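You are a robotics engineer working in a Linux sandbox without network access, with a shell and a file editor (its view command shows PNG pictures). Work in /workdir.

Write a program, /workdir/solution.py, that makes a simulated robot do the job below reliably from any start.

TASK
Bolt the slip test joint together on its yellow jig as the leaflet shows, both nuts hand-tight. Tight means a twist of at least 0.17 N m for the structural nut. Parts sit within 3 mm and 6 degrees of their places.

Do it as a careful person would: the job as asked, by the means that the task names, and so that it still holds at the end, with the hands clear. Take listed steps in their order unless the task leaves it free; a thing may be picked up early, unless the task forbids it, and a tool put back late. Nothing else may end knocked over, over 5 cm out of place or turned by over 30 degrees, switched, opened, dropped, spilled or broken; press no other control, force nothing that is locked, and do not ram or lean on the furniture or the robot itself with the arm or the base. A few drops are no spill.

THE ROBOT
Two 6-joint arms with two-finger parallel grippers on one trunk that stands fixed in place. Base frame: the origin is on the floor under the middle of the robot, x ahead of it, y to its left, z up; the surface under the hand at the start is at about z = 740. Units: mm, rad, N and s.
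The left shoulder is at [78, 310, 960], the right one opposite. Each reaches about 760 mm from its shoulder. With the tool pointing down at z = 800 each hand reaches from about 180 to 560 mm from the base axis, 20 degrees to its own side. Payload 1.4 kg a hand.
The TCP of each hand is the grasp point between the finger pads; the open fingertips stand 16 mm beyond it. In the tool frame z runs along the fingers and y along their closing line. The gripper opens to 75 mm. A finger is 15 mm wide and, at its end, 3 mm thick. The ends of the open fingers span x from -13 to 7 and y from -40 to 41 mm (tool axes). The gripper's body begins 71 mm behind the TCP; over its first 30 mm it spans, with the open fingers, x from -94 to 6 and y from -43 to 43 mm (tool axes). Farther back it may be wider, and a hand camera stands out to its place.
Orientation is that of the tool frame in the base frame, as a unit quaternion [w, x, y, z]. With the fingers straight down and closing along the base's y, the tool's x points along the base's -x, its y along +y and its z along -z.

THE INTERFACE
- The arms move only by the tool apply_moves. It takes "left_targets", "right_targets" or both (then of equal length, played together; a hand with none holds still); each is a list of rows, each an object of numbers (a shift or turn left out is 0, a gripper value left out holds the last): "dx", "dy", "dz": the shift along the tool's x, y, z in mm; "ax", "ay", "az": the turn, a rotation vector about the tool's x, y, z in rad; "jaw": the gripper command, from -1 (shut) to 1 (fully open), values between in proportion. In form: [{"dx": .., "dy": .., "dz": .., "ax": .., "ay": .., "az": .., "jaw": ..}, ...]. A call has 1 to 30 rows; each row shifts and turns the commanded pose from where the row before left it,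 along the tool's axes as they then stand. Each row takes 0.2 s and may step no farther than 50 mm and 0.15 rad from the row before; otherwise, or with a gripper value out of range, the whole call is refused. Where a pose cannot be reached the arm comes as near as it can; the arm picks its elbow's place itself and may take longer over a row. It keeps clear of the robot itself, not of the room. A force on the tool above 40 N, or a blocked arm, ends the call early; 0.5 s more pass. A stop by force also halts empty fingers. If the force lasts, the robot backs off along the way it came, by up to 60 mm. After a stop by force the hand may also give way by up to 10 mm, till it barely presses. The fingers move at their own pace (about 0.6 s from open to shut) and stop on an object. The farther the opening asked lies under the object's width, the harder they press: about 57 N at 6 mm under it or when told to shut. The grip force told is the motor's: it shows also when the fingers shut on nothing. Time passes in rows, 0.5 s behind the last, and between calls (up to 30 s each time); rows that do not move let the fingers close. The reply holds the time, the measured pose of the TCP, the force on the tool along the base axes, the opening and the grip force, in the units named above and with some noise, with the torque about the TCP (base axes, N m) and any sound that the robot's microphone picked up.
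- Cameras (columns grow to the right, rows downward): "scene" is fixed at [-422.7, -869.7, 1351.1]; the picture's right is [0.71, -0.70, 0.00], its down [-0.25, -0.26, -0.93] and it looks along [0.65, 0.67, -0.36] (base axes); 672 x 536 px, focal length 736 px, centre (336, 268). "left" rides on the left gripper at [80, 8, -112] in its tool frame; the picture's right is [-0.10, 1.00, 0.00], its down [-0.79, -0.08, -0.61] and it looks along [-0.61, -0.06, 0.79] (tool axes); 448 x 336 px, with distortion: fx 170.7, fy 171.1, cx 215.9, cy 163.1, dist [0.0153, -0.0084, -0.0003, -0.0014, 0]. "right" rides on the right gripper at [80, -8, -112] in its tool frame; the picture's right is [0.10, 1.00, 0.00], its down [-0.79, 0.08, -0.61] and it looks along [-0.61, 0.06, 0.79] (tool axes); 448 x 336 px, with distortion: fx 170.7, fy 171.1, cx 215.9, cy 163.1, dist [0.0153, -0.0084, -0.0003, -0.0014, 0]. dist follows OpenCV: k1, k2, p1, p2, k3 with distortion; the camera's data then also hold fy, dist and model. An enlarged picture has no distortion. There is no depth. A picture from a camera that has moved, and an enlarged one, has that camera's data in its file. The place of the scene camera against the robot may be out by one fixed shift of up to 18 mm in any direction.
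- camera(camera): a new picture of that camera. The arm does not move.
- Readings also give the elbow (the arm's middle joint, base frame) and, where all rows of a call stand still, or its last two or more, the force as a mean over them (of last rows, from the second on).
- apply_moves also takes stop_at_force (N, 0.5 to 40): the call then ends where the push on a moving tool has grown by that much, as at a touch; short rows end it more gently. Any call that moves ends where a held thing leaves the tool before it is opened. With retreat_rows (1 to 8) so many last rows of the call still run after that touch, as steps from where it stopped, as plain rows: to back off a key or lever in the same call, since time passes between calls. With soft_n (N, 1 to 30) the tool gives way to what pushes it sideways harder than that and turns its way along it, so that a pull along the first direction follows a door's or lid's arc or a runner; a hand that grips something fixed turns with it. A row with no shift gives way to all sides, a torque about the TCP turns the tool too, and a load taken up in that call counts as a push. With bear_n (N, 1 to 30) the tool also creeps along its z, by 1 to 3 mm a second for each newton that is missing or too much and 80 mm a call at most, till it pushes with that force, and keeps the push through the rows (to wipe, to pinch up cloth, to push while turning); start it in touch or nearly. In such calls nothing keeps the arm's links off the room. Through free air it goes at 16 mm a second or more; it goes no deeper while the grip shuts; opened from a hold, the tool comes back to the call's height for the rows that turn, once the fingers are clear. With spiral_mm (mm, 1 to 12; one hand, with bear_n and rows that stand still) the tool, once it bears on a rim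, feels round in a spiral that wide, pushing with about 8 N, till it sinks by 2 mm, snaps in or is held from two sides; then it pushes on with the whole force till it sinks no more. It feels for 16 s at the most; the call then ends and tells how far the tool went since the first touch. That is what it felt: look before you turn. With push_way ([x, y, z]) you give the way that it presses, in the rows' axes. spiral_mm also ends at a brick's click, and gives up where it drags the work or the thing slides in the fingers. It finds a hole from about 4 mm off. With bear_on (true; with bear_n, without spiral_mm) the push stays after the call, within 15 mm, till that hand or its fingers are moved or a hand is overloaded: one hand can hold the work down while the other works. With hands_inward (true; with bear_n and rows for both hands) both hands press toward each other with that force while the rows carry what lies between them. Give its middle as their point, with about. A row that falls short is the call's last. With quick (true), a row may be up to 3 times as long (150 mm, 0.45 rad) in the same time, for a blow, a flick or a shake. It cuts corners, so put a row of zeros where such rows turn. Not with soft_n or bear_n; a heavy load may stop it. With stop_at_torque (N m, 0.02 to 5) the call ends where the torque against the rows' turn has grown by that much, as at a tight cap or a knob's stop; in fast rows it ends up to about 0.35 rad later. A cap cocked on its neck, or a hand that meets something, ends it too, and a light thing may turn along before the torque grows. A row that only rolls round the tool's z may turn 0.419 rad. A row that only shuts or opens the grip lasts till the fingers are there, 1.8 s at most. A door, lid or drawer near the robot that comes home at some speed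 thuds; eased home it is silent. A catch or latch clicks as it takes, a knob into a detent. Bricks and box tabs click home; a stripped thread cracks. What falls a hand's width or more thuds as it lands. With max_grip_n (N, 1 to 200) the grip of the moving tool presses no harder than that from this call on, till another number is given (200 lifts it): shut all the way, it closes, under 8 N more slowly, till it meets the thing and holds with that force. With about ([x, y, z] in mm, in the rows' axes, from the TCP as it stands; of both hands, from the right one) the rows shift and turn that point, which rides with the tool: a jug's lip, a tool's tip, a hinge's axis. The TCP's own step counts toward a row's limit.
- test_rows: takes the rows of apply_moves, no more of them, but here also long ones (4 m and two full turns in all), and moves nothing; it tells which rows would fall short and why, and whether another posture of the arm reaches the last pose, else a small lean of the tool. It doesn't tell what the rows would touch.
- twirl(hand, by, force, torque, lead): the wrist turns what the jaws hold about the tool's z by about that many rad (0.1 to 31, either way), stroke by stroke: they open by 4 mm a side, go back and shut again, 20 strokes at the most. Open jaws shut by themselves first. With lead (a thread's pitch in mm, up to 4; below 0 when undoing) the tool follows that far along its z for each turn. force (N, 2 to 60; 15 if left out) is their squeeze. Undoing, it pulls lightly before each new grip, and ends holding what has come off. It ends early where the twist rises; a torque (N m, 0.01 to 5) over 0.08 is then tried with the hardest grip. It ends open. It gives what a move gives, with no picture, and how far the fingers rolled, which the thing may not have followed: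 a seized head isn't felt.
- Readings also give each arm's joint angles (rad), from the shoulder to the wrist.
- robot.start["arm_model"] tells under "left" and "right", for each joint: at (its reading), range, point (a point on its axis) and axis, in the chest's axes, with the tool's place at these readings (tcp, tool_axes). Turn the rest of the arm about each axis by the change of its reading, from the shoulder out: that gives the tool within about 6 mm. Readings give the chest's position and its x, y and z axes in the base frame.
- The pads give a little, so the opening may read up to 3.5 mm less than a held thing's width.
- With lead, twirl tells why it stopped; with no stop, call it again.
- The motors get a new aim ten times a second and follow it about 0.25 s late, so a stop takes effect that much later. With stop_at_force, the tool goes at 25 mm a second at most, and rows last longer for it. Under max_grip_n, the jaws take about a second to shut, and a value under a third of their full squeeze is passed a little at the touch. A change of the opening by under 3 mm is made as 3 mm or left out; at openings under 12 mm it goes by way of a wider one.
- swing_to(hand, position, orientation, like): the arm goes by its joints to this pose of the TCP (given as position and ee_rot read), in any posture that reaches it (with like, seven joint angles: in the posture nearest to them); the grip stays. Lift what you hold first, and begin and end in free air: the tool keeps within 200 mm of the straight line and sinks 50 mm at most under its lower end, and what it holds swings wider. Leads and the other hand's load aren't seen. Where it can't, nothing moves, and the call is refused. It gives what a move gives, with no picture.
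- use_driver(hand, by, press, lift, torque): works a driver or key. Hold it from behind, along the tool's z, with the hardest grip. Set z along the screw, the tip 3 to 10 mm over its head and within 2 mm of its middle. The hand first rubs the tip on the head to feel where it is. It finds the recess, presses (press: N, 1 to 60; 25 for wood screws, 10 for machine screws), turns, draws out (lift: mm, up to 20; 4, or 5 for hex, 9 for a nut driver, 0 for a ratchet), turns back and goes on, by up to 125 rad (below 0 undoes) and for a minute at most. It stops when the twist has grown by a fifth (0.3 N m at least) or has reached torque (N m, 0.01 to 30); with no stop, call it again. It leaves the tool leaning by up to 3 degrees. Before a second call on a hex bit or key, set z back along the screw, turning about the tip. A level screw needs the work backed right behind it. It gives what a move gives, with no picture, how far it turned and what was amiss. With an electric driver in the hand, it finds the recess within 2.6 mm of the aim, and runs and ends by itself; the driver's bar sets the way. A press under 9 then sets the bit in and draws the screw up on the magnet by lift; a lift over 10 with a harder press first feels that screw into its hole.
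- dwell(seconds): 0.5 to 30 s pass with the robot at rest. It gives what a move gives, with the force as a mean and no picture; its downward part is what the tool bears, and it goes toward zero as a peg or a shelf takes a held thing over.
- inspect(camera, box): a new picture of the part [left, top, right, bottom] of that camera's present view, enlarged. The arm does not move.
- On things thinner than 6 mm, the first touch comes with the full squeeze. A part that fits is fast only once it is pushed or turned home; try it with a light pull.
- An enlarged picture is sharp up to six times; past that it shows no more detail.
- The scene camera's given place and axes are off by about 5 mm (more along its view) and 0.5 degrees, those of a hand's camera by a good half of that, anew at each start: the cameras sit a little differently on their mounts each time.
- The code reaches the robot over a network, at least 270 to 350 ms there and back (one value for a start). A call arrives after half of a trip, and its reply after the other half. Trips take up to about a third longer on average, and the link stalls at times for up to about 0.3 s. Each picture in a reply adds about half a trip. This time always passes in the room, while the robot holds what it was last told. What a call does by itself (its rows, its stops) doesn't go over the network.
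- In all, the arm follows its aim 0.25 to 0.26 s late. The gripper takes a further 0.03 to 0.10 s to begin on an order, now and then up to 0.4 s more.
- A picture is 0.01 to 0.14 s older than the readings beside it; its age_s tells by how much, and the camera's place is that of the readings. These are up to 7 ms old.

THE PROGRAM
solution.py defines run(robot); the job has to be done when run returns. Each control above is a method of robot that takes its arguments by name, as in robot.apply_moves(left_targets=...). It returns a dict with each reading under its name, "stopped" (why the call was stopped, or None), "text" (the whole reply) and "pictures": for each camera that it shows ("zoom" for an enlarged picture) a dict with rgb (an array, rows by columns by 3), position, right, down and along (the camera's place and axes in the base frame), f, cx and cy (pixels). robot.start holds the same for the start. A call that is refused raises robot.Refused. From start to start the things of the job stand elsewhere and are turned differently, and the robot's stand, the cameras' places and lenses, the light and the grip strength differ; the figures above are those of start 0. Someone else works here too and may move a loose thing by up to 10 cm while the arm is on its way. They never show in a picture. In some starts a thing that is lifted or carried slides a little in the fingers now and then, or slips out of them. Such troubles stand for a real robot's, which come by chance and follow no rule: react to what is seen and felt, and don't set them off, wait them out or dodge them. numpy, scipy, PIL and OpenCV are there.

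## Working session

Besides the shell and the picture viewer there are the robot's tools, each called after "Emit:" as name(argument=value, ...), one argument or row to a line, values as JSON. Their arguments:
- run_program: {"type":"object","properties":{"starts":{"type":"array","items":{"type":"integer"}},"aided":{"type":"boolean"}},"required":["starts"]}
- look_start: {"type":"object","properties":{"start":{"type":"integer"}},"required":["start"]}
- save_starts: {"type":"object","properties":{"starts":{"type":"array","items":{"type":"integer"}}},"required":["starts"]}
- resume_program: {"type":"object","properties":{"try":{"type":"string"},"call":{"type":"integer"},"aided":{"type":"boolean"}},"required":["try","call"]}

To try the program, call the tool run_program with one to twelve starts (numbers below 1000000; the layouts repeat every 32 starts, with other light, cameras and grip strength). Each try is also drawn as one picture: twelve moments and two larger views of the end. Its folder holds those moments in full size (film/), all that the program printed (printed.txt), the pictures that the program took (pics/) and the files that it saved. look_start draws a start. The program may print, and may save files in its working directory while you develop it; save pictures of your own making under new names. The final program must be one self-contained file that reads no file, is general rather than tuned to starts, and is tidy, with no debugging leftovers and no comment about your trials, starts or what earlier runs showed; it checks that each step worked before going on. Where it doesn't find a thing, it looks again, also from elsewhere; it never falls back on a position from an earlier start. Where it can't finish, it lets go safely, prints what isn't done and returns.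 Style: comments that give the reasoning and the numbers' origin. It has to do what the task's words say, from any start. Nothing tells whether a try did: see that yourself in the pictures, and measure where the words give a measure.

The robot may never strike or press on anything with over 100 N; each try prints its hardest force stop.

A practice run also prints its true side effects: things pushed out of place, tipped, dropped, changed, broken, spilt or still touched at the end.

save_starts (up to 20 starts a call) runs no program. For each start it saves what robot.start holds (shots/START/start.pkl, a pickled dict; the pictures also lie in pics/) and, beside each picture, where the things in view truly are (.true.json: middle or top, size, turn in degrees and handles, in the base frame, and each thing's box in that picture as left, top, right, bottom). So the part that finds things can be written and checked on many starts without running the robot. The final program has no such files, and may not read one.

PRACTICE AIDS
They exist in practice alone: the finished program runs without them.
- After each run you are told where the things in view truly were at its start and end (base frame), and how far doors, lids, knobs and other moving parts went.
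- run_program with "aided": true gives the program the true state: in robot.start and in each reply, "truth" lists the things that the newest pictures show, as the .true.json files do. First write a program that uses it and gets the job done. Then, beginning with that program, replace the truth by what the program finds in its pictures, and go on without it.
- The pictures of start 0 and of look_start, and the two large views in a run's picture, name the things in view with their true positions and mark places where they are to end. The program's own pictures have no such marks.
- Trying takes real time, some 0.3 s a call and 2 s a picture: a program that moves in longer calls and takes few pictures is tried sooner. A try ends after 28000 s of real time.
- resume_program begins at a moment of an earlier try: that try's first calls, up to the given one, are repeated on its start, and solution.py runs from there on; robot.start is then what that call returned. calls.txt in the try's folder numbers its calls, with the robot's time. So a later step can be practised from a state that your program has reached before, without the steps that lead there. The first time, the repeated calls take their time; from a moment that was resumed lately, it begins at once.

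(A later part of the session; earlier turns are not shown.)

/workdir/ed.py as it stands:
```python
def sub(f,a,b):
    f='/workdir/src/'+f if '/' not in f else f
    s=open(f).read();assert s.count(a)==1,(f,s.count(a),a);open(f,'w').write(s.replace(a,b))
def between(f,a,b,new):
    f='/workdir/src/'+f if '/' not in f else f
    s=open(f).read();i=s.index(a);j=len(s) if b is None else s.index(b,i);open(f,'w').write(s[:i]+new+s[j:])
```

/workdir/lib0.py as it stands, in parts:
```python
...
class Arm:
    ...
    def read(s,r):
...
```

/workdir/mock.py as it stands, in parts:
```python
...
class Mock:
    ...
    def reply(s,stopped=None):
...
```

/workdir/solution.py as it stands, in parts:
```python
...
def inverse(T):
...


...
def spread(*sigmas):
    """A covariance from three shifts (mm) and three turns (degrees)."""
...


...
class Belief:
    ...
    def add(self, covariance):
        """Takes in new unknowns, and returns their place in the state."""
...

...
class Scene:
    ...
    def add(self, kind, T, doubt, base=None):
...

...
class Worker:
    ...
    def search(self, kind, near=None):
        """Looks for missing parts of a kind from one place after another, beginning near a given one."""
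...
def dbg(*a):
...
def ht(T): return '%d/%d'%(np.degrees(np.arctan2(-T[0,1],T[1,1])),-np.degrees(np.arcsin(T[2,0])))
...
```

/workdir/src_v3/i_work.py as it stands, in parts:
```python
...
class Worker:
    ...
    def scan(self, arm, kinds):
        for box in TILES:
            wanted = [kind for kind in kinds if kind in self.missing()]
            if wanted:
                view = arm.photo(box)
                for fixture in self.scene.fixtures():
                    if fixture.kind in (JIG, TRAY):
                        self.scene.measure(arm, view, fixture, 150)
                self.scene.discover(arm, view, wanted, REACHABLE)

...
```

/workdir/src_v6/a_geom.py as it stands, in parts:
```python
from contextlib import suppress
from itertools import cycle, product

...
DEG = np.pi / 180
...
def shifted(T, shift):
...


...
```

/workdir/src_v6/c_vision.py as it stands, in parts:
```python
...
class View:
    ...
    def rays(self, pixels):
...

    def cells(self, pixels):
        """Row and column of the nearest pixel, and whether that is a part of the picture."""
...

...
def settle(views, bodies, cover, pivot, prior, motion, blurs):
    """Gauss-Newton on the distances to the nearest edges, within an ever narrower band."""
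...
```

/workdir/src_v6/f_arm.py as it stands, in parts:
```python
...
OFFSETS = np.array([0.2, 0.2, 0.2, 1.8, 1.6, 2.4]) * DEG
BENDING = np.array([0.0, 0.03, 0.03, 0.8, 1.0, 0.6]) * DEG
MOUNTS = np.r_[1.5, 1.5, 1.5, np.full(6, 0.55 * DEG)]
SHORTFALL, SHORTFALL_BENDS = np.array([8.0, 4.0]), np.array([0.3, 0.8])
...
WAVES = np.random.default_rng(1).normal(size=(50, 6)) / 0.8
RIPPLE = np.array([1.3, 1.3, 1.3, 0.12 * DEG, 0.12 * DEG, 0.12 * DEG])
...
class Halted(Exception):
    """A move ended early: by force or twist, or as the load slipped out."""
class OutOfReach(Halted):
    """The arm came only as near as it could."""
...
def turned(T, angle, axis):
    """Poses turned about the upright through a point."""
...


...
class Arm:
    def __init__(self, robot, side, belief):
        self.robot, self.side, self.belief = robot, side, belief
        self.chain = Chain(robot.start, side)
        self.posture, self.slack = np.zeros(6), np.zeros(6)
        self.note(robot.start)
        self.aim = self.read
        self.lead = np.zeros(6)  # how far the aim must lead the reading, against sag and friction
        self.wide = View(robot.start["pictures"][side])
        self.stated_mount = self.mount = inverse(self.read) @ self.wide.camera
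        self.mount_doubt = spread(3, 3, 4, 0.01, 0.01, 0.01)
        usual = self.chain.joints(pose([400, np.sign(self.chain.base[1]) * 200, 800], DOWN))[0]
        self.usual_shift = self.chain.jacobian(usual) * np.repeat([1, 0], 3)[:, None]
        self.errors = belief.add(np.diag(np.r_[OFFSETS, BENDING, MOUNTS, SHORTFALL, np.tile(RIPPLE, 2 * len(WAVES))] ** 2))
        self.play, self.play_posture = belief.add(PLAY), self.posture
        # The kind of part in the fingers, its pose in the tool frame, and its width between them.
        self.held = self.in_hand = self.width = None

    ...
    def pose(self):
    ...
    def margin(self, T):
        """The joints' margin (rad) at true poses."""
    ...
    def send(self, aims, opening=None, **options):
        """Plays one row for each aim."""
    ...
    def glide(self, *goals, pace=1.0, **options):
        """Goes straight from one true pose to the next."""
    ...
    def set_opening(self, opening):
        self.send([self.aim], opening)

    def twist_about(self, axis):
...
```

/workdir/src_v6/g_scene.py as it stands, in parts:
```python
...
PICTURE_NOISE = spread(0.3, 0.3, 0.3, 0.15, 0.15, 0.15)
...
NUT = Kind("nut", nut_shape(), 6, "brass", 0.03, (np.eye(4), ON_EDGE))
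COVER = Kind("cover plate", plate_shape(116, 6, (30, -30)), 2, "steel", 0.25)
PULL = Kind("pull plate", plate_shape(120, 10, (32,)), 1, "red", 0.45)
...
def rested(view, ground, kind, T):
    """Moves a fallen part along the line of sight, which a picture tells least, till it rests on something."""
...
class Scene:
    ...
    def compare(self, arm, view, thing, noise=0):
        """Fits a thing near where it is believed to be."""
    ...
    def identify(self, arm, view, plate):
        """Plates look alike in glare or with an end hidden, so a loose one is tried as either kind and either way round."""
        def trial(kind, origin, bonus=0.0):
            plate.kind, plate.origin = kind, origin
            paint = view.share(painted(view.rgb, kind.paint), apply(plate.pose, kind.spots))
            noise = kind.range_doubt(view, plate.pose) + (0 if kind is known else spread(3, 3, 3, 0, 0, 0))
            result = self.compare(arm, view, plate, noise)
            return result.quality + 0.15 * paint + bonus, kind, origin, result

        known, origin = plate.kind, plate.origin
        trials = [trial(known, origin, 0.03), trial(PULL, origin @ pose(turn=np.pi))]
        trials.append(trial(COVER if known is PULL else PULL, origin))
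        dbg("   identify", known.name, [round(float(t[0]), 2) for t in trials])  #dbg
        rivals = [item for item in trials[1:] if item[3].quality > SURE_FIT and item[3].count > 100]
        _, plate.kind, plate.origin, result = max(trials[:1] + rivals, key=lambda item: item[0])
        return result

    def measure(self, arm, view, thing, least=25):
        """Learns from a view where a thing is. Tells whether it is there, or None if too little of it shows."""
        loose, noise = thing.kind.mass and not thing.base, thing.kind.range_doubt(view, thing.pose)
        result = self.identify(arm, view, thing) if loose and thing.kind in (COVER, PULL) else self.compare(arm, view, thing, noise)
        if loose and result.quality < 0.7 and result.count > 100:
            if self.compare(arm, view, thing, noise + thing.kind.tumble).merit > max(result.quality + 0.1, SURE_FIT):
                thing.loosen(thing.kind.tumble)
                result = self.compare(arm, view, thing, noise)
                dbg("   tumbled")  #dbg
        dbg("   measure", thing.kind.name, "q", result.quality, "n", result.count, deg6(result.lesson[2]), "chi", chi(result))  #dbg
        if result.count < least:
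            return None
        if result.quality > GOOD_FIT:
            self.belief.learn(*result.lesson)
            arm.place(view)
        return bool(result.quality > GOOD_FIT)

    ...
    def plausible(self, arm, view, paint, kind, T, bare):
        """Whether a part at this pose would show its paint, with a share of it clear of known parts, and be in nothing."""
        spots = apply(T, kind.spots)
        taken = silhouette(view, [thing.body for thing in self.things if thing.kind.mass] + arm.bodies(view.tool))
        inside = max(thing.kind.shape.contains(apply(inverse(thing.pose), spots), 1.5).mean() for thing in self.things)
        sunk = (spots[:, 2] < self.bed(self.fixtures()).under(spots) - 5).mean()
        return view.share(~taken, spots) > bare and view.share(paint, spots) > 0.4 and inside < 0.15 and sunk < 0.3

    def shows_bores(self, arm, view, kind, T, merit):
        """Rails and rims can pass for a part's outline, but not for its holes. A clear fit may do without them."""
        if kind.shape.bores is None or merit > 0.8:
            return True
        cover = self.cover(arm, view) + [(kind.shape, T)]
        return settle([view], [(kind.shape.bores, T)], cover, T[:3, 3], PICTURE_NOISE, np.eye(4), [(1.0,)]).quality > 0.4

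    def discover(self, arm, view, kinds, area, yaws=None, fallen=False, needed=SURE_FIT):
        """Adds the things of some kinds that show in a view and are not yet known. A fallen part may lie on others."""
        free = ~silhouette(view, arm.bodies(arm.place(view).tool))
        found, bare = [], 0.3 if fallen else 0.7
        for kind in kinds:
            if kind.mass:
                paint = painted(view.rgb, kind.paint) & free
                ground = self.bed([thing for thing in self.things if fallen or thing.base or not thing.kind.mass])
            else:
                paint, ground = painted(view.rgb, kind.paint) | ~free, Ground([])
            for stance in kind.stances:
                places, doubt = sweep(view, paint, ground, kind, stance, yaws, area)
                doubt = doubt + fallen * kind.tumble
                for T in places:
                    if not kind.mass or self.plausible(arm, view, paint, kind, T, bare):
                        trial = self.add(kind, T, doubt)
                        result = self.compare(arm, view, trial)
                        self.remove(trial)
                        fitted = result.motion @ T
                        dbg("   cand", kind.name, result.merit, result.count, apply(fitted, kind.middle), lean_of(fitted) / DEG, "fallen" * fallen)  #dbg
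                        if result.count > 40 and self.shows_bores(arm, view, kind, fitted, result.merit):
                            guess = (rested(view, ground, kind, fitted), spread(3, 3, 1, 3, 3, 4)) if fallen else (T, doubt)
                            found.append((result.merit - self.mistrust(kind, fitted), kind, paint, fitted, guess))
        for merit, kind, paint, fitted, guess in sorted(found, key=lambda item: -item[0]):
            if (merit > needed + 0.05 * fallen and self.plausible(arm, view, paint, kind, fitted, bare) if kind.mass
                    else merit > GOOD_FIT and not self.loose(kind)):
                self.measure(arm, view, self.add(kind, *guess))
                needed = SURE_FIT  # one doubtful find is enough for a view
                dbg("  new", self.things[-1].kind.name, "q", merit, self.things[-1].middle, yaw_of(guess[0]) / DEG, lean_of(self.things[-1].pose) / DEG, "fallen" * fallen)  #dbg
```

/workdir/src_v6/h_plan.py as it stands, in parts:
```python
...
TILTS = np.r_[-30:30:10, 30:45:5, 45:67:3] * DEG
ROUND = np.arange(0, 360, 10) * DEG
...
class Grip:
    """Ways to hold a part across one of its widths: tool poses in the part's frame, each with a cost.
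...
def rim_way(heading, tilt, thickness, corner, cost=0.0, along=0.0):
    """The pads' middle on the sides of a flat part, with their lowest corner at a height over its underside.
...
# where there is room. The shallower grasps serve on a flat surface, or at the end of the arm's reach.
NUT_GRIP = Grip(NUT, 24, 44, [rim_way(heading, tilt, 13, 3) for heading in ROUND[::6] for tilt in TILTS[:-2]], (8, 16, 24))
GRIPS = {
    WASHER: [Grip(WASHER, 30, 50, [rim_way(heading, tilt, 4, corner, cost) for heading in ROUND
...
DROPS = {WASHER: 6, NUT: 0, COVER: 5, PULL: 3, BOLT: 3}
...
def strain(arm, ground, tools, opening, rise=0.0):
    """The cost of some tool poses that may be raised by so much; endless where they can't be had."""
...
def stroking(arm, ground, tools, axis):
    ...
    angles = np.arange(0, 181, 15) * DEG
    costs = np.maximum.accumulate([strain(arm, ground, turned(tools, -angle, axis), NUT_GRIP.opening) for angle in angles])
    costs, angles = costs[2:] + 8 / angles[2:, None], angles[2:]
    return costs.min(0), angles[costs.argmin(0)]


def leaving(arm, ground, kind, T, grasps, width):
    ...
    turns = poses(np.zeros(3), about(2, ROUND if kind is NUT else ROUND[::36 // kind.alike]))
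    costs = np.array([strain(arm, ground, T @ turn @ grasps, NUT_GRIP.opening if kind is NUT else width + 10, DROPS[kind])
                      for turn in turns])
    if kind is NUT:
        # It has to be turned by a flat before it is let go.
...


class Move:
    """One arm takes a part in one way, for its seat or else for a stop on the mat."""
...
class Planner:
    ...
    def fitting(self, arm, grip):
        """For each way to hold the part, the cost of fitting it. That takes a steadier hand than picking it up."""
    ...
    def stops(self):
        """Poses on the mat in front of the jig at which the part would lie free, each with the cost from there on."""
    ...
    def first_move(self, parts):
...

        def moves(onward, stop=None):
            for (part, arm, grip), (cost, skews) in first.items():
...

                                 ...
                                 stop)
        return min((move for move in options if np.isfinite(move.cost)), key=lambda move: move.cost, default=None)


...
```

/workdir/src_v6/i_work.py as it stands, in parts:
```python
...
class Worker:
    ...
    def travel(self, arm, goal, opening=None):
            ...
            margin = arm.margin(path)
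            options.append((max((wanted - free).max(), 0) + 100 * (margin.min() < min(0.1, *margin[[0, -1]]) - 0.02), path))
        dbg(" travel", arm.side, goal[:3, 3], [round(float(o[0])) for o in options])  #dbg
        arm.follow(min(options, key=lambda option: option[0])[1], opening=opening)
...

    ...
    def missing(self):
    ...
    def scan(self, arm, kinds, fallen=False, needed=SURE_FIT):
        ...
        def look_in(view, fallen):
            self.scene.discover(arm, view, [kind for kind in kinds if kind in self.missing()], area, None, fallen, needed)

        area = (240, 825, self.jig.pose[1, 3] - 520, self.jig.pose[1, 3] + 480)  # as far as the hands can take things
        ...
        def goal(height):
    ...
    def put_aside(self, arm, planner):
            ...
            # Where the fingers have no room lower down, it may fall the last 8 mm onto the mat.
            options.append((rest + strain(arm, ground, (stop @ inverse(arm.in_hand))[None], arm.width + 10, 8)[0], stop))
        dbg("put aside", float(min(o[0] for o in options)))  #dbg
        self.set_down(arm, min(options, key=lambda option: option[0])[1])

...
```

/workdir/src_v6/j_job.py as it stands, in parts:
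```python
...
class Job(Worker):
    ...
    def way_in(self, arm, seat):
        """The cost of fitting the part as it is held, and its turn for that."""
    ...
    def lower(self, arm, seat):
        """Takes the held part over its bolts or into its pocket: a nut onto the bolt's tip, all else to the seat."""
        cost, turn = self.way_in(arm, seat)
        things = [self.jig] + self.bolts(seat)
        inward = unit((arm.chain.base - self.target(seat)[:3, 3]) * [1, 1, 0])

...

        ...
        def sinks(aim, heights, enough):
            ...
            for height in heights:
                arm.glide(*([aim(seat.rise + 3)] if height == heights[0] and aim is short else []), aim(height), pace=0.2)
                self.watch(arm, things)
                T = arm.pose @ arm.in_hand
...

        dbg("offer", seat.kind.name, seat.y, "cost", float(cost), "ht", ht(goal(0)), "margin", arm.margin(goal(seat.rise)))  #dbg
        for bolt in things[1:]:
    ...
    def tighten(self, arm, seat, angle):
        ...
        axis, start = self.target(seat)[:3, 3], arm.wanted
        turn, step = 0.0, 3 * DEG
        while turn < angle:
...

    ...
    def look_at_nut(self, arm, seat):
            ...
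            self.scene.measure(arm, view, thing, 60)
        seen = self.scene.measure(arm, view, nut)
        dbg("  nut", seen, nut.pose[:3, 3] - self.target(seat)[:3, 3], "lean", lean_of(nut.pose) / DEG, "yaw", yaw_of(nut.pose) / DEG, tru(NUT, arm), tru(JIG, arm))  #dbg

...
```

```bash
cd /workdir; cat > e1.py <<'EOF'
from ed import *
sub('src/f_arm.py','''                self.aim = self.read
                raise Halted(reason) if reply["stopped"] else OutOfReach(reason)
''','''                # A stop sets the aim to the reading. Out of reach, the arm keeps the nearest aim that it has.
                self.aim = self.read if reply["stopped"] else shifted(self.read, self.lead[:3])
                raise Halted(reason) if reply["stopped"] else OutOfReach(reason)
''')
sub('src/f_arm.py','''        self.send([self.aim], opening)
''','''        place = self.aim[:3, 3]
        try:
            self.send([self.aim], opening)
        except OutOfReach:
            # A hand that its load turns 3 degrees off its aim counts as out of reach, yet the fingers do move.
            self.aim = pose(place, self.read[:3, :3])
''')
sub('src/j_job.py','turn, step = 0.0, 3 * DEG','turn, step = 0.0, 2 * DEG')
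EOF
python e1.py; cat src/c_vision.py; cat build.py
```

```text
# ---------------------------------------------------------------------------
# Pictures, and fitting shapes to their edges.
# ---------------------------------------------------------------------------

BINS = 8  # edge directions that are told apart in the coarse search
# Shares of a shape's edges that must show: to follow a thing, and to believe in a new one.
GOOD_FIT, SURE_FIT = 0.45, 0.6


class View:
    """A picture without distortion, with its camera's pose as the arm reads it."""

    def __init__(self, picture):
        axes = np.column_stack([picture[key] for key in ("right", "down", "along")])
        self.camera = pose(picture["position"], Rotation.from_matrix(axes).as_matrix())
        self.focal = np.array([picture["f"], picture.get("fy", picture["f"])], float)
        self.centre = np.array([picture["cx"], picture["cy"]], float) - 0.5
        rgb = np.ascontiguousarray(picture["rgb"], np.uint8)
        self.size = np.array(rgb.shape[1::-1])
        valid = np.ones(rgb.shape[:2], np.uint8)
        if "dist" in picture:
            K = np.array([[self.focal[0], 0, self.centre[0]], [0, self.focal[1], self.centre[1]], [0, 0, 1]])
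            maps = cv2.initUndistortRectifyMap(K, np.array(picture["dist"], float), None, K,
                                               tuple(map(int, self.size)), cv2.CV_32FC1)
            rgb = cv2.remap(rgb, *maps, cv2.INTER_CUBIC, borderMode=cv2.BORDER_REPLICATE)
            valid = cv2.remap(valid, *maps, cv2.INTER_NEAREST)
        else:
            # An enlarged picture is padded with black where the box has other proportions.
            valid[~rgb.any((1, 2))] = 0
            valid[:, ~rgb.any((0, 2))] = 0
        self.valid = cv2.erode(valid, np.ones((9, 9), np.uint8), borderValue=0) > 0
        self.rgb = rgb
        # The power lifts the faint edges on black parts toward those on bright ones.
        tone = cv2.GaussianBlur(255 * (rgb.astype(np.float32) / 255 + 0.03) ** 0.7, (0, 0), 0.7)
        self.slopes = [cv2.Scharr(tone, cv2.CV_32F, *order, scale=1 / 32) for order in ((1, 0), (0, 1))]
        steep = np.sqrt((self.slopes[0] ** 2 + self.slopes[1] ** 2).mean(2))
        # Most of a picture is flat, so its gentler slopes tell the grain.
        self.faint = 0.7 + 2.2 * np.percentile(steep[self.valid], 35)
        self.gaps, self.evidence = None, {}

    def pixels(self, points):
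        """Pixel places and depths of points in the base frame."""
        local = (points - self.camera[:3, 3]) @ self.camera[:3, :3]
        depth = np.maximum(local[..., 2:], 1e-3)
        return local[..., :2] / depth * self.focal + self.centre, local[..., 2]

    def rays(self, pixels):
        flat = (np.asarray(pixels, float) - self.centre) / self.focal
        return np.concatenate([flat, np.ones(flat.shape[:-1] + (1,))], -1) @ self.camera[:3, :3].T

    def cells(self, pixels):
        """Row and column of the nearest pixel, and whether that is a part of the picture."""
        column = np.clip(pixels[..., 0] + 0.5, 0, self.size[0] - 1).astype(int)
        row = np.clip(pixels[..., 1] + 0.5, 0, self.size[1] - 1).astype(int)
        return row, column, self.valid[row, column]

    def share(self, mask, points):
        """The share of some points that fall on a mask's pixels."""
        row, column, valid = self.cells(self.pixels(points)[0])
        return (mask[row, column] & valid).mean(-1)

    def edge_gaps(self):
        """For each direction and pixel, how far off the next edge of that direction is."""
        if self.gaps is None:
            gx, gy = self.slopes
            xx, yy, xy = (gx * gx).mean(2), (gy * gy).mean(2), (gx * gy).mean(2)
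            angle = 0.5 * np.arctan2(2 * xy, xx - yy)
            steep = np.sqrt(xx + yy)
            dx, dy = (np.int16(30 * steep * part) for part in (np.cos(angle), np.sin(angle)))
            edges = (cv2.Canny(dx, dy, 30 * self.faint, 60 * self.faint, L2gradient=True) > 0) & self.valid
            self.gaps = np.array([
                cv2.distanceTransform(np.uint8(~(edges & (np.abs(wrap(angle - k * np.pi / BINS, np.pi)) < 0.36))),
                                      cv2.DIST_L2, 3) for k in range(BINS)])
        return self.gaps

    def edge_evidence(self, blur):
        """Nearness to an edge of each direction, less what is usual round there: clutter counts nothing."""
        blur = round(2 * blur) / 2
        if blur not in self.evidence:
            near = np.exp(-0.5 * np.minimum(self.edge_gaps() / blur, 9) ** 2)
            usual = np.array([cv2.blur(layer, (int(20 * blur),) * 2) for layer in near])
            self.evidence[blur] = np.float32((near - usual) * self.valid)
        return self.evidence[blur]

    def edges_across(self, pixels, normals, reach):
        """Places (px along each normal) and strengths of the edges within reach of some pixels."""
        steps = np.arange(-np.ceil(reach) - 1, np.ceil(reach) + 1.1, 0.5)
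        tangents = normals[:, ::-1] * [-1, 1]
        gx = gy = 0
        for aside in (-1.0, 1.0):
            where = np.float32((pixels + aside * tangents)[:, None] + steps[:, None] * normals[:, None])
            gx, gy = (total + cv2.remap(slope, where, None, cv2.INTER_CUBIC, borderMode=cv2.BORDER_REPLICATE) / 2
                      for total, slope in zip((gx, gy), self.slopes))
        across = ((gx * normals[:, :1, None] + gy * normals[:, 1:, None]) ** 2).mean(2)
        steep = np.sqrt(across)
        before, here, after = steep[:, :-2], steep[:, 1:-1], steep[:, 2:]
        peak = (here > before) & (here >= after)
        places = steps[1:-1] + peak * 0.25 * (before - after) / np.minimum(before - 2 * here + after, -1e-6)
        aligned = (across / ((gx ** 2 + gy ** 2).mean(2) + 1e-6))[:, 1:-1]
        return places, peak * here * aligned ** 4


class Contour:
    """Those edge samples of some placed shapes that a view can see, a few pixels apart."""

    def __init__(self, view, bodies, cover=(), limit=700):
        self.view = view
        eye = view.camera[:3, 3]
        parts = []
        for shape, T in bodies:
            index, points = shape.outline(apply(inverse(T), eye))
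            along = shape.edges[index, 3:6] * shape.edges[index, 13:]
            parts.append(np.c_[apply(T, points), along @ T[:3, :3].T])
        rows = np.vstack(parts)
        pixels, depth = view.pixels(rows[:, :3])
        inside = view.cells(pixels)[2] & (depth > 15)
        rows, pixels = rows[inside], pixels[inside]
        lengths = np.linalg.norm(view.pixels(rows[:, :3] + rows[:, 3:6])[0] - pixels, axis=1)
        spacing = max(2.5, lengths.sum() / limit)
        chosen = np.diff(np.cumsum(np.minimum(lengths / spacing, 1)) // 1, prepend=0) > 0
        rows = rows[chosen]
        for shape, T in list(cover) + list(bodies):
            back = inverse(T)
            rows = rows[~shape.hides(apply(back, eye), apply(back, rows[:, :3]))]
        self.points, self.along = rows[:, :3], rows[:, 3:]
        pixels = view.pixels(self.points)[0]
        self.normals = unit(view.pixels(self.points + self.along)[0] - pixels)[:, ::-1] * [1, -1]

    def __len__(self):
        return len(self.points)

    def coarse_scores(self, turns, shifts, blur):
        """For many trial motions, how many samples then lie within about blur px of a fitting edge."""
        gaps = self.view.edge_gaps()
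        points = self.points @ turns.transpose(0, 2, 1) + shifts[:, None]
        pixels = self.view.pixels(points)[0]
        along = self.view.pixels(points + self.along @ turns.transpose(0, 2, 1))[0] - pixels
        direction = np.round(np.arctan2(-along[..., 0], along[..., 1]) * BINS / np.pi).astype(int) % BINS
        row, column, valid = self.view.cells(pixels)
        return np.where(valid, np.exp(-0.5 * np.minimum(gaps[direction, row, column] / blur, 9) ** 2), 0.25).sum(1)

    def shift_scores(self, shifts, blur):
        """For many shifts, the mean evidence of edges under the samples."""
        direction = np.round(np.arctan2(self.normals[:, 1], self.normals[:, 0]) * BINS / np.pi).astype(int) % BINS
        row, column, _ = self.view.cells(self.view.pixels(self.points + shifts[:, None])[0])
        return self.view.edge_evidence(blur)[direction, row, column].mean(1)

    def pull(self, motion, pivot, blur):
        """How each sample's pixel moves with the pose, how far off its edge is, and the trust in that."""
        view = self.view
        points = apply(motion, self.points)
        pixels, depth = view.pixels(points)
        places, strength = view.edges_across(pixels, self.normals, 2.5 * blur + 0.5)
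        near = np.exp(-0.5 * (places / blur) ** 2)
        clear = strength ** 2 / (strength ** 2 + view.faint ** 2)
        share = near * clear * np.sqrt(strength)
        best = (np.arange(len(places)), share.argmax(1))
        # Beside a far stronger edge, a weak one is mostly the halo that sharpening leaves.
        trust = (near * clear)[best] * np.minimum(1, 3 * strength[best] / (strength.max(1) + 1e-6))
        flat = (pixels - view.centre) / view.focal
        scaled = self.normals * view.focal
        by_shift = (np.c_[scaled, -(scaled * flat).sum(1)] / depth[:, None]) @ view.camera[:3, :3].T
        return np.c_[by_shift, np.cross(points - pivot, by_shift)], places[best], trust * view.cells(pixels)[2]


class Fit:
    """The motion that lays shapes on their edges, its covariance, and how well they then fit."""

    def __init__(self, motion, covariance, trust, surprise):
        self.motion, self.covariance = motion, covariance
        self.count = len(trust)
        self.quality = trust.mean() if self.count >= 8 else 0.0
        self.merit = self.quality - 0.004 * surprise
        # Of two poses of one thing, that which explains more edges is better, even if some of them are faint.
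        self.evidence = self.count * (self.quality - 0.35)


def moved(bodies, motion):
    return [(shape, motion @ T) for shape, T in bodies]


def hunt(views, bodies, cover, pivot, prior, tries=500):
    """A few promising motions within the prior, by random search that narrows round the best."""
    random = np.random.default_rng(0)
    contours = [c for c in (Contour(view, bodies, cover, 260) for view in views) if len(c)]
    if not contours:
        return []
    root = np.linalg.cholesky(prior)
    J = np.vstack([c.pull(np.eye(4), pivot, 0.5)[0] for c in contours]) @ root
    scatter = np.sqrt((J ** 2).sum(1).mean())
    if scatter < 1.5:
        return []
    count = sum(map(len, contours))
    # Directions that hardly show in the pictures may be searched in longer steps.
    values, vectors = np.linalg.eigh(J.T @ J / len(J))
    trials = random.normal(size=(3 * tries, 6)) * 1.3
    for blur in np.geomspace(max(scatter / 3, 1.5), 1.2, 5):
        steps = trials @ root.T
        turns = rotation(steps[:, 3:])
        shifts = pivot + steps[:, :3] - turns @ pivot
        score = sum(c.coarse_scores(turns, shifts, blur) for c in contours) / count
        score -= 0.004 * (trials ** 2).sum(1)
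        best = []
        for i in np.argsort(-score)[:120]:
            if all(np.sqrt((((trials[i] - b) @ vectors) ** 2) @ values) > blur for b in best):
                best.append(trials[i])
                if len(best) == 8:
                    break
        stride = np.minimum(0.5 * blur / np.sqrt(np.maximum(values, 1e-9)), 0.6)
        children = np.repeat(best, tries // len(best), 0)
        trials = np.vstack([best, children + random.normal(size=children.shape) * stride @ vectors.T])
    return [twist(root @ b, pivot) for b in best[:3]]


def settle(views, bodies, cover, pivot, prior, motion, blurs):
    """Gauss-Newton on the distances to the nearest edges, within an ever narrower band."""
    stiffness = np.linalg.inv(prior)
    information, trust = stiffness, np.zeros(0)
    for band in blurs:
        contours = [c for c in (Contour(view, moved(bodies, motion), cover) for view in views) if len(c)]
        if not contours:
            break
        extra = np.eye(4)
        for blur in band:
            centre = apply(extra @ motion, pivot)
            J, off, trust = map(np.concatenate, zip(*(c.pull(extra, centre, blur) for c in contours)))
            # Neighbouring samples err together, so each counts as if good to 1.5 px only.
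            weight = trust / max(1.5, blur) ** 2
            information = J.T @ (J * weight[:, None]) + stiffness
            step = np.linalg.solve(information, J.T @ (weight * off) - stiffness @ untwist(extra @ motion, pivot))
            extra = twist(step, centre) @ extra
        motion = extra @ motion
    step = untwist(motion, pivot)
    return Fit(motion, np.linalg.inv(information), trust, step @ stiffness @ step)


def fit(views, bodies, cover, pivot, prior):
    """Moves the bodies together, about the pivot and within the prior, onto their edges."""
    starts = [np.eye(4)] + hunt(views, bodies, cover, pivot, prior)
    rough = max((settle(views, bodies, cover, pivot, prior, motion, [(3, 2.5, 2, 1.5), (1.2,)]) for motion in starts),
                key=lambda result: result.evidence + result.count * (result.merit - result.quality))
    return settle(views, bodies, cover, pivot, prior, rough.motion, [(1.5, 1.2, 1.0, 1.0)])
"""build.py [tail.py ...]: solution.py = src/*.py (+ debugging tails). Lines ending in #dbg are kept only with tails."""
import glob,sys
text=''.join(open(f).read() for f in sorted(glob.glob('/workdir/src/[a-z]_*.py')))
if len(sys.argv)==1: text=''.join(l for l in text.splitlines(True) if not l.rstrip().endswith('#dbg'))
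for f in sys.argv[1:]: text+='\n\n'+open(f).read()
compile(text,'solution.py','exec')
open('/workdir/solution.py','w').write(text);print(text.count('\n'),'lines')
```

```bash
cd /workdir; python build.py; cat > lint.py <<'EOF'
import ast,re,collections,builtins
src=open('solution.py').read();tree=ast.parse(src)
loads=collections.Counter()
for n in ast.walk(tree):
    if isinstance(n,ast.Name) and isinstance(n.ctx,ast.Load): loads[n.id]+=1
    if isinstance(n,ast.Attribute) and isinstance(n.ctx,ast.Load): loads[n.attr]+=1
defs=set()
for n in ast.walk(tree):
    if isinstance(n,(ast.FunctionDef,ast.ClassDef)):
        defs.add(n.name)
        if not loads[n.name] and not n.name.startswith('__'): print('unused def',n.name)
    if isinstance(n,ast.Attribute) and isinstance(n.ctx,ast.Store) and not loads[n.attr]: print('unused attr',n.attr,n.lineno)
    if isinstance(n,ast.Name) and isinstance(n.ctx,ast.Store): defs.add(n.id)
    if isinstance(n,ast.arg): defs.add(n.arg)
    if isinstance(n,ast.ExceptHandler) and n.name: defs.add(n.name)
    if isinstance(n,ast.alias):
        defs.add(n.asname or n.name)
        if not loads[n.asname or n.name]: print('unused import',n.name)
for n in ast.walk(tree):
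    if isinstance(n,ast.Name) and isinstance(n.ctx,ast.Load) and n.id not in defs and not hasattr(builtins,n.id): print('undefined',n.id,n.lineno)
for n in tree.body:
    if isinstance(n,ast.Assign):
        for t in ast.walk(n):
            if isinstance(t,ast.Name) and isinstance(t.ctx,ast.Store) and not loads[t.id]: print('unused const',t.id)
for f in ast.walk(tree):
    if isinstance(f,ast.FunctionDef):
        L={n.id for n in ast.walk(f) if isinstance(n,ast.Name) and isinstance(n.ctx,ast.Load)}
        S={n.id for n in ast.walk(f) if isinstance(n,ast.Name) and isinstance(n.ctx,ast.Store)}|{a.arg for a in f.args.args}
        if S-L-{'_','self'}: print('unused local',f.name,S-L-{'_','self'})
for i,l in enumerate(src.splitlines(),1):
    if len(l)>120: print('long',i,len(l),l.strip()[:50])
    if re.search(r'dbg|truth|\btrial runs?|start \d|earlier run|TODO',l): print('word',i,l)
EOF
python lint.py
```

```text
2315 lines
unused def run
unused local lower {'cost'}
unused local look_at_nut {'seen'}
long 874 123 self.errors = belief.add(np.diag(np.r_[OFFSETS, BE
long 1283 124 """Plates look alike in glare or with an end hidde
long 1301 132 result = self.identify(arm, view, thing) if loose 
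long 1337 123 """Whether a part at this pose would show its pain
long 1349 121 return settle([view], [(kind.shape.bores, T)], cov
long 1371 124 guess = (rested(view, ground, kind, fitted), sprea
long 1463 123 NUT_GRIP = Grip(NUT, 24, 44, [rim_way(heading, til
long 1537 123 costs = np.maximum.accumulate([strain(arm, ground,
long 1545 122 costs = np.array([strain(arm, ground, T @ turn @ g
long 1611 125 options += moves(lambda arm, grip: 2.6 + rest + st
long 1695 124 options.append((max((wanted - free).max(), 0) + 10
long 1766 122 self.scene.discover(arm, view, [kind for kind in k
long 1913 121 options.append((rest + strain(arm, ground, (stop @
long 2049 122 arm.glide(*([aim(seat.rise + 3)] if height == heig
```

```bash
cd /workdir; grep -n "\.rays(" src/*.py; cat > e1.py <<'EOF'
from ed import *
between('src/c_vision.py','    def rays(self, pixels):','    def cells(self','')
sub('src/j_job.py','''        cost, turn = self.way_in(arm, seat)
        things''','''        turn = self.way_in(arm, seat)[1]
        things''')
sub('src/j_job.py','"cost", float(cost), "ht", ht(goal(0))','"ht", ht(goal(0))')
sub('src/j_job.py','''        seen = self.scene.measure(arm, view, nut)
        dbg("  nut", seen, ''','''        self.scene.measure(arm, view, nut)
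        dbg("  nut", ''')
sub('src/f_arm.py','''        self.errors = belief.add(np.diag(np.r_[OFFSETS, BENDING, MOUNTS, SHORTFALL, np.tile(RIPPLE, 2 * len(WAVES))] ** 2))
''','''        sigmas = np.r_[OFFSETS, BENDING, MOUNTS, SHORTFALL, np.tile(RIPPLE, 2 * len(WAVES))]
        self.errors = belief.add(np.diag(sigmas ** 2))
''')
sub('src/g_scene.py','"""Plates look alike in glare or with an end hidden, so a loose one is tried as either kind and either way round."""','"""Plates look alike in glare or half hidden, so a loose one is tried as either kind and either way round."""')
sub('src/g_scene.py','''        result = self.identify(arm, view, thing) if loose and thing.kind in (COVER, PULL) else self.compare(arm, view, thing, noise)
''','''        if loose and thing.kind in (COVER, PULL):
            result = self.identify(arm, view, thing)
        else:
            result = self.compare(arm, view, thing, noise)
''')
sub('src/g_scene.py','"""Whether a part at this pose would show its paint, with a share of it clear of known parts, and be in nothing."""','"""Whether a part at this pose would show its paint, be partly clear of known parts, and be in nothing."""')
sub('src/g_scene.py','''        return settle([view], [(kind.shape.bores, T)], cover, T[:3, 3], PICTURE_NOISE, np.eye(4), [(1.0,)]).quality > 0.4
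''','''        result = settle([view], [(kind.shape.bores, T)], cover, T[:3, 3], PICTURE_NOISE, np.eye(4), [(1.0,)])
        return result.quality > 0.4
''')
sub('src/g_scene.py','''                            guess = (rested(view, ground, kind, fitted), spread(3, 3, 1, 3, 3, 4)) if fallen else (T, doubt)
''','''                            guess = T, doubt
                            if fallen:
                                guess = rested(view, ground, kind, fitted), spread(3, 3, 1, 3, 3, 4)
''')
sub('src/h_plan.py','''NUT_GRIP = Grip(NUT, 24, 44, [rim_way(heading, tilt, 13, 3) for heading in ROUND[::6] for tilt in TILTS[:-2]], (8, 16, 24))''','''NUT_GRIP = Grip(NUT, 24, 44, [rim_way(heading, tilt, 13, 3) for heading in ROUND[::6] for tilt in TILTS[:-2]],
                (8, 16, 24))''')
sub('src/h_plan.py','''    costs = np.maximum.accumulate([strain(arm, ground, turned(tools, -angle, axis), NUT_GRIP.opening) for angle in angles])
    costs, angles = costs[2:] + 8 / angles[2:, None], angles[2:]
''','''    costs = [strain(arm, ground, turned(tools, -angle, axis), NUT_GRIP.opening) for angle in angles]
    # A stroke is as hard as its hardest pose, and a short one needs more fresh grips.
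    costs, angles = np.maximum.accumulate(costs)[2:] + 8 / angles[2:, None], angles[2:]
''')
sub('src/h_plan.py','''    costs = np.array([strain(arm, ground, T @ turn @ grasps, NUT_GRIP.opening if kind is NUT else width + 10, DROPS[kind])
                      for turn in turns])
''','''    opening = NUT_GRIP.opening if kind is NUT else width + 10
    costs = np.array([strain(arm, ground, T @ turn @ grasps, opening, DROPS[kind]) for turn in turns])
''')
between('src/h_plan.py','''        def moves(onward, stop=None):''','''        return min((move for move in options''','''        def moves(stop=None, rest=0.0):
            for (part, arm, grip), (cost, skews) in first.items():
                if stop is None:
                    total = cost + self.fitting(arm, grip)
                else:
                    # Each new grasp is one more chance to go wrong.
                    total = cost + strain(arm, self.ground, stop @ grip.tools, grip.width + 10) + 2.6 + rest
                way = total.argmin()
                yield Move(total[way], part, arm, grip, way, skews[way], stop)

        options = list(moves())
        if options and min(move.cost for move in options) > 6:
            for stop, rest in self.stops():
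                options += moves(stop, rest)
''')
sub('src/i_work.py','''            options.append((max((wanted - free).max(), 0) + 100 * (margin.min() < min(0.1, *margin[[0, -1]]) - 0.02), path))
''','''            strained = margin.min() < min(0.1, *margin[[0, -1]]) - 0.02
            options.append((max((wanted - free).max(), 0) + 100 * strained, path))
''')
sub('src/i_work.py','''            self.scene.discover(arm, view, [kind for kind in kinds if kind in self.missing()], area, None, fallen, needed)
''','''            wanted = [kind for kind in kinds if kind in self.missing()]
            self.scene.discover(arm, view, wanted, area, None, fallen, needed)
''')
sub('src/i_work.py','''            options.append((rest + strain(arm, ground, (stop @ inverse(arm.in_hand))[None], arm.width + 10, 8)[0], stop))
''','''            cost = strain(arm, ground, (stop @ inverse(arm.in_hand))[None], arm.width + 10, 8)[0]
            options.append((cost + rest, stop))
''')
sub('src/j_job.py','''                arm.glide(*([aim(seat.rise + 3)] if height == heights[0] and aim is short else []), aim(height), pace=0.2)
''','''                lined_up = [aim(seat.rise + 3)] if height == heights[0] and aim is short else []
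                arm.glide(*lined_up, aim(height), pace=0.2)
''')
EOF
python e1.py; python build.py; python lint.py; grep -n "#" solution.py | grep -iv "^[0-9]*:# ---" | grep -i "seen\b\|showed\|found\|once\|earlier\|try\|tries\|run\b\|runs\|start" | cut -c1-170; (bash m2.sh 13 16 > /tmp/m_a.txt 2>&1 &) ; bash m2.sh 0 25; sleep 5; cat /tmp/m_a.txt
```

```text
2327 lines
unused def run
197:        # A face that is seen edge on doesn't count, or all its edges would fit one line in the picture.
253:# Each part's origin is the middle of its underside; long sides run along y.
623:# Link sizes, from the points and axes of robot.start["arm_model"].
1201:            # The edges that face the camera hardly change within one patch, so they are worked out once.
1532:        # What has failed once is likely to fail again, and so is all that is much like it.
1957:# soft arm presses on, so it is aimed 1 mm short. Later tries add shifts (mm) along the camera's line of sight,
2154:            # Once a nut bears, its twist grows by about 1.3 N m a radian; a step makes up half of what lacks.
2245:            # It is tight when it sits on its washer, and a fresh grip meets the twist again at once.
take bolt [721.83, -269.0, 750.34] right cost 13.95 ht 0/44 skew [0.0, 0.0] stop
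slide [665.0, 182.0, 763.0] cost 0.83 -1/48 85
take pull plate [580.01, 183.48, 763.0] left cost 5.4 ht -77/29 skew [14.0, 0.0] stop
0 done 12 time 1003 calls 437 pics 208 min margin 0.080 real 54
slide [674.0, 243.0, 763.0] cost 0.81 -1/48 125
25 done 12 time 958 calls 418 pics 196 min margin 0.122 real 44
slide [666.0, 244.0, 763.0] cost 0.74 0/45 125
13 done 12 time 965 calls 419 pics 196 min margin 0.130 real 47
take bolt [793.0, -226.0, 767.65] right cost 24.47 ht 7/66 skew [4.0, 0.0] stop
slide [671.0, 275.0, 763.0] cost 0.75 0/48 125
take pull plate [546.0, 275.0, 763.0] left cost 4.98 ht -82/19 skew [7.0, 0.0] stop
16 done 12 time 1021 calls 440 pics 212 min margin 0.084 real 55
```

```bash
cd /workdir; python - <<'EOF'
from ed import *
sub('src/a_geom.py','from contextlib import suppress\n','''"""Bolts the slip test joint together on its jig in the leaflet's order, and turns both nuts hand-tight.

The hand cameras find things by their edges, and one Kalman filter keeps track of the things and of
the arms' errors. Each part is taken, looked at in the fingers, lowered in steps with a look at each,
and checked on its seat. A nut is done when it sits on its washer and its twist has been measured.
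"""

from contextlib import suppress
''')
EOF
python build.py; python lint.py; python -c "import solution; print('ok')"; cp solution.py final_v7.py; cp -r src src_v7
```

```text
2334 lines
unused def run
ok
```

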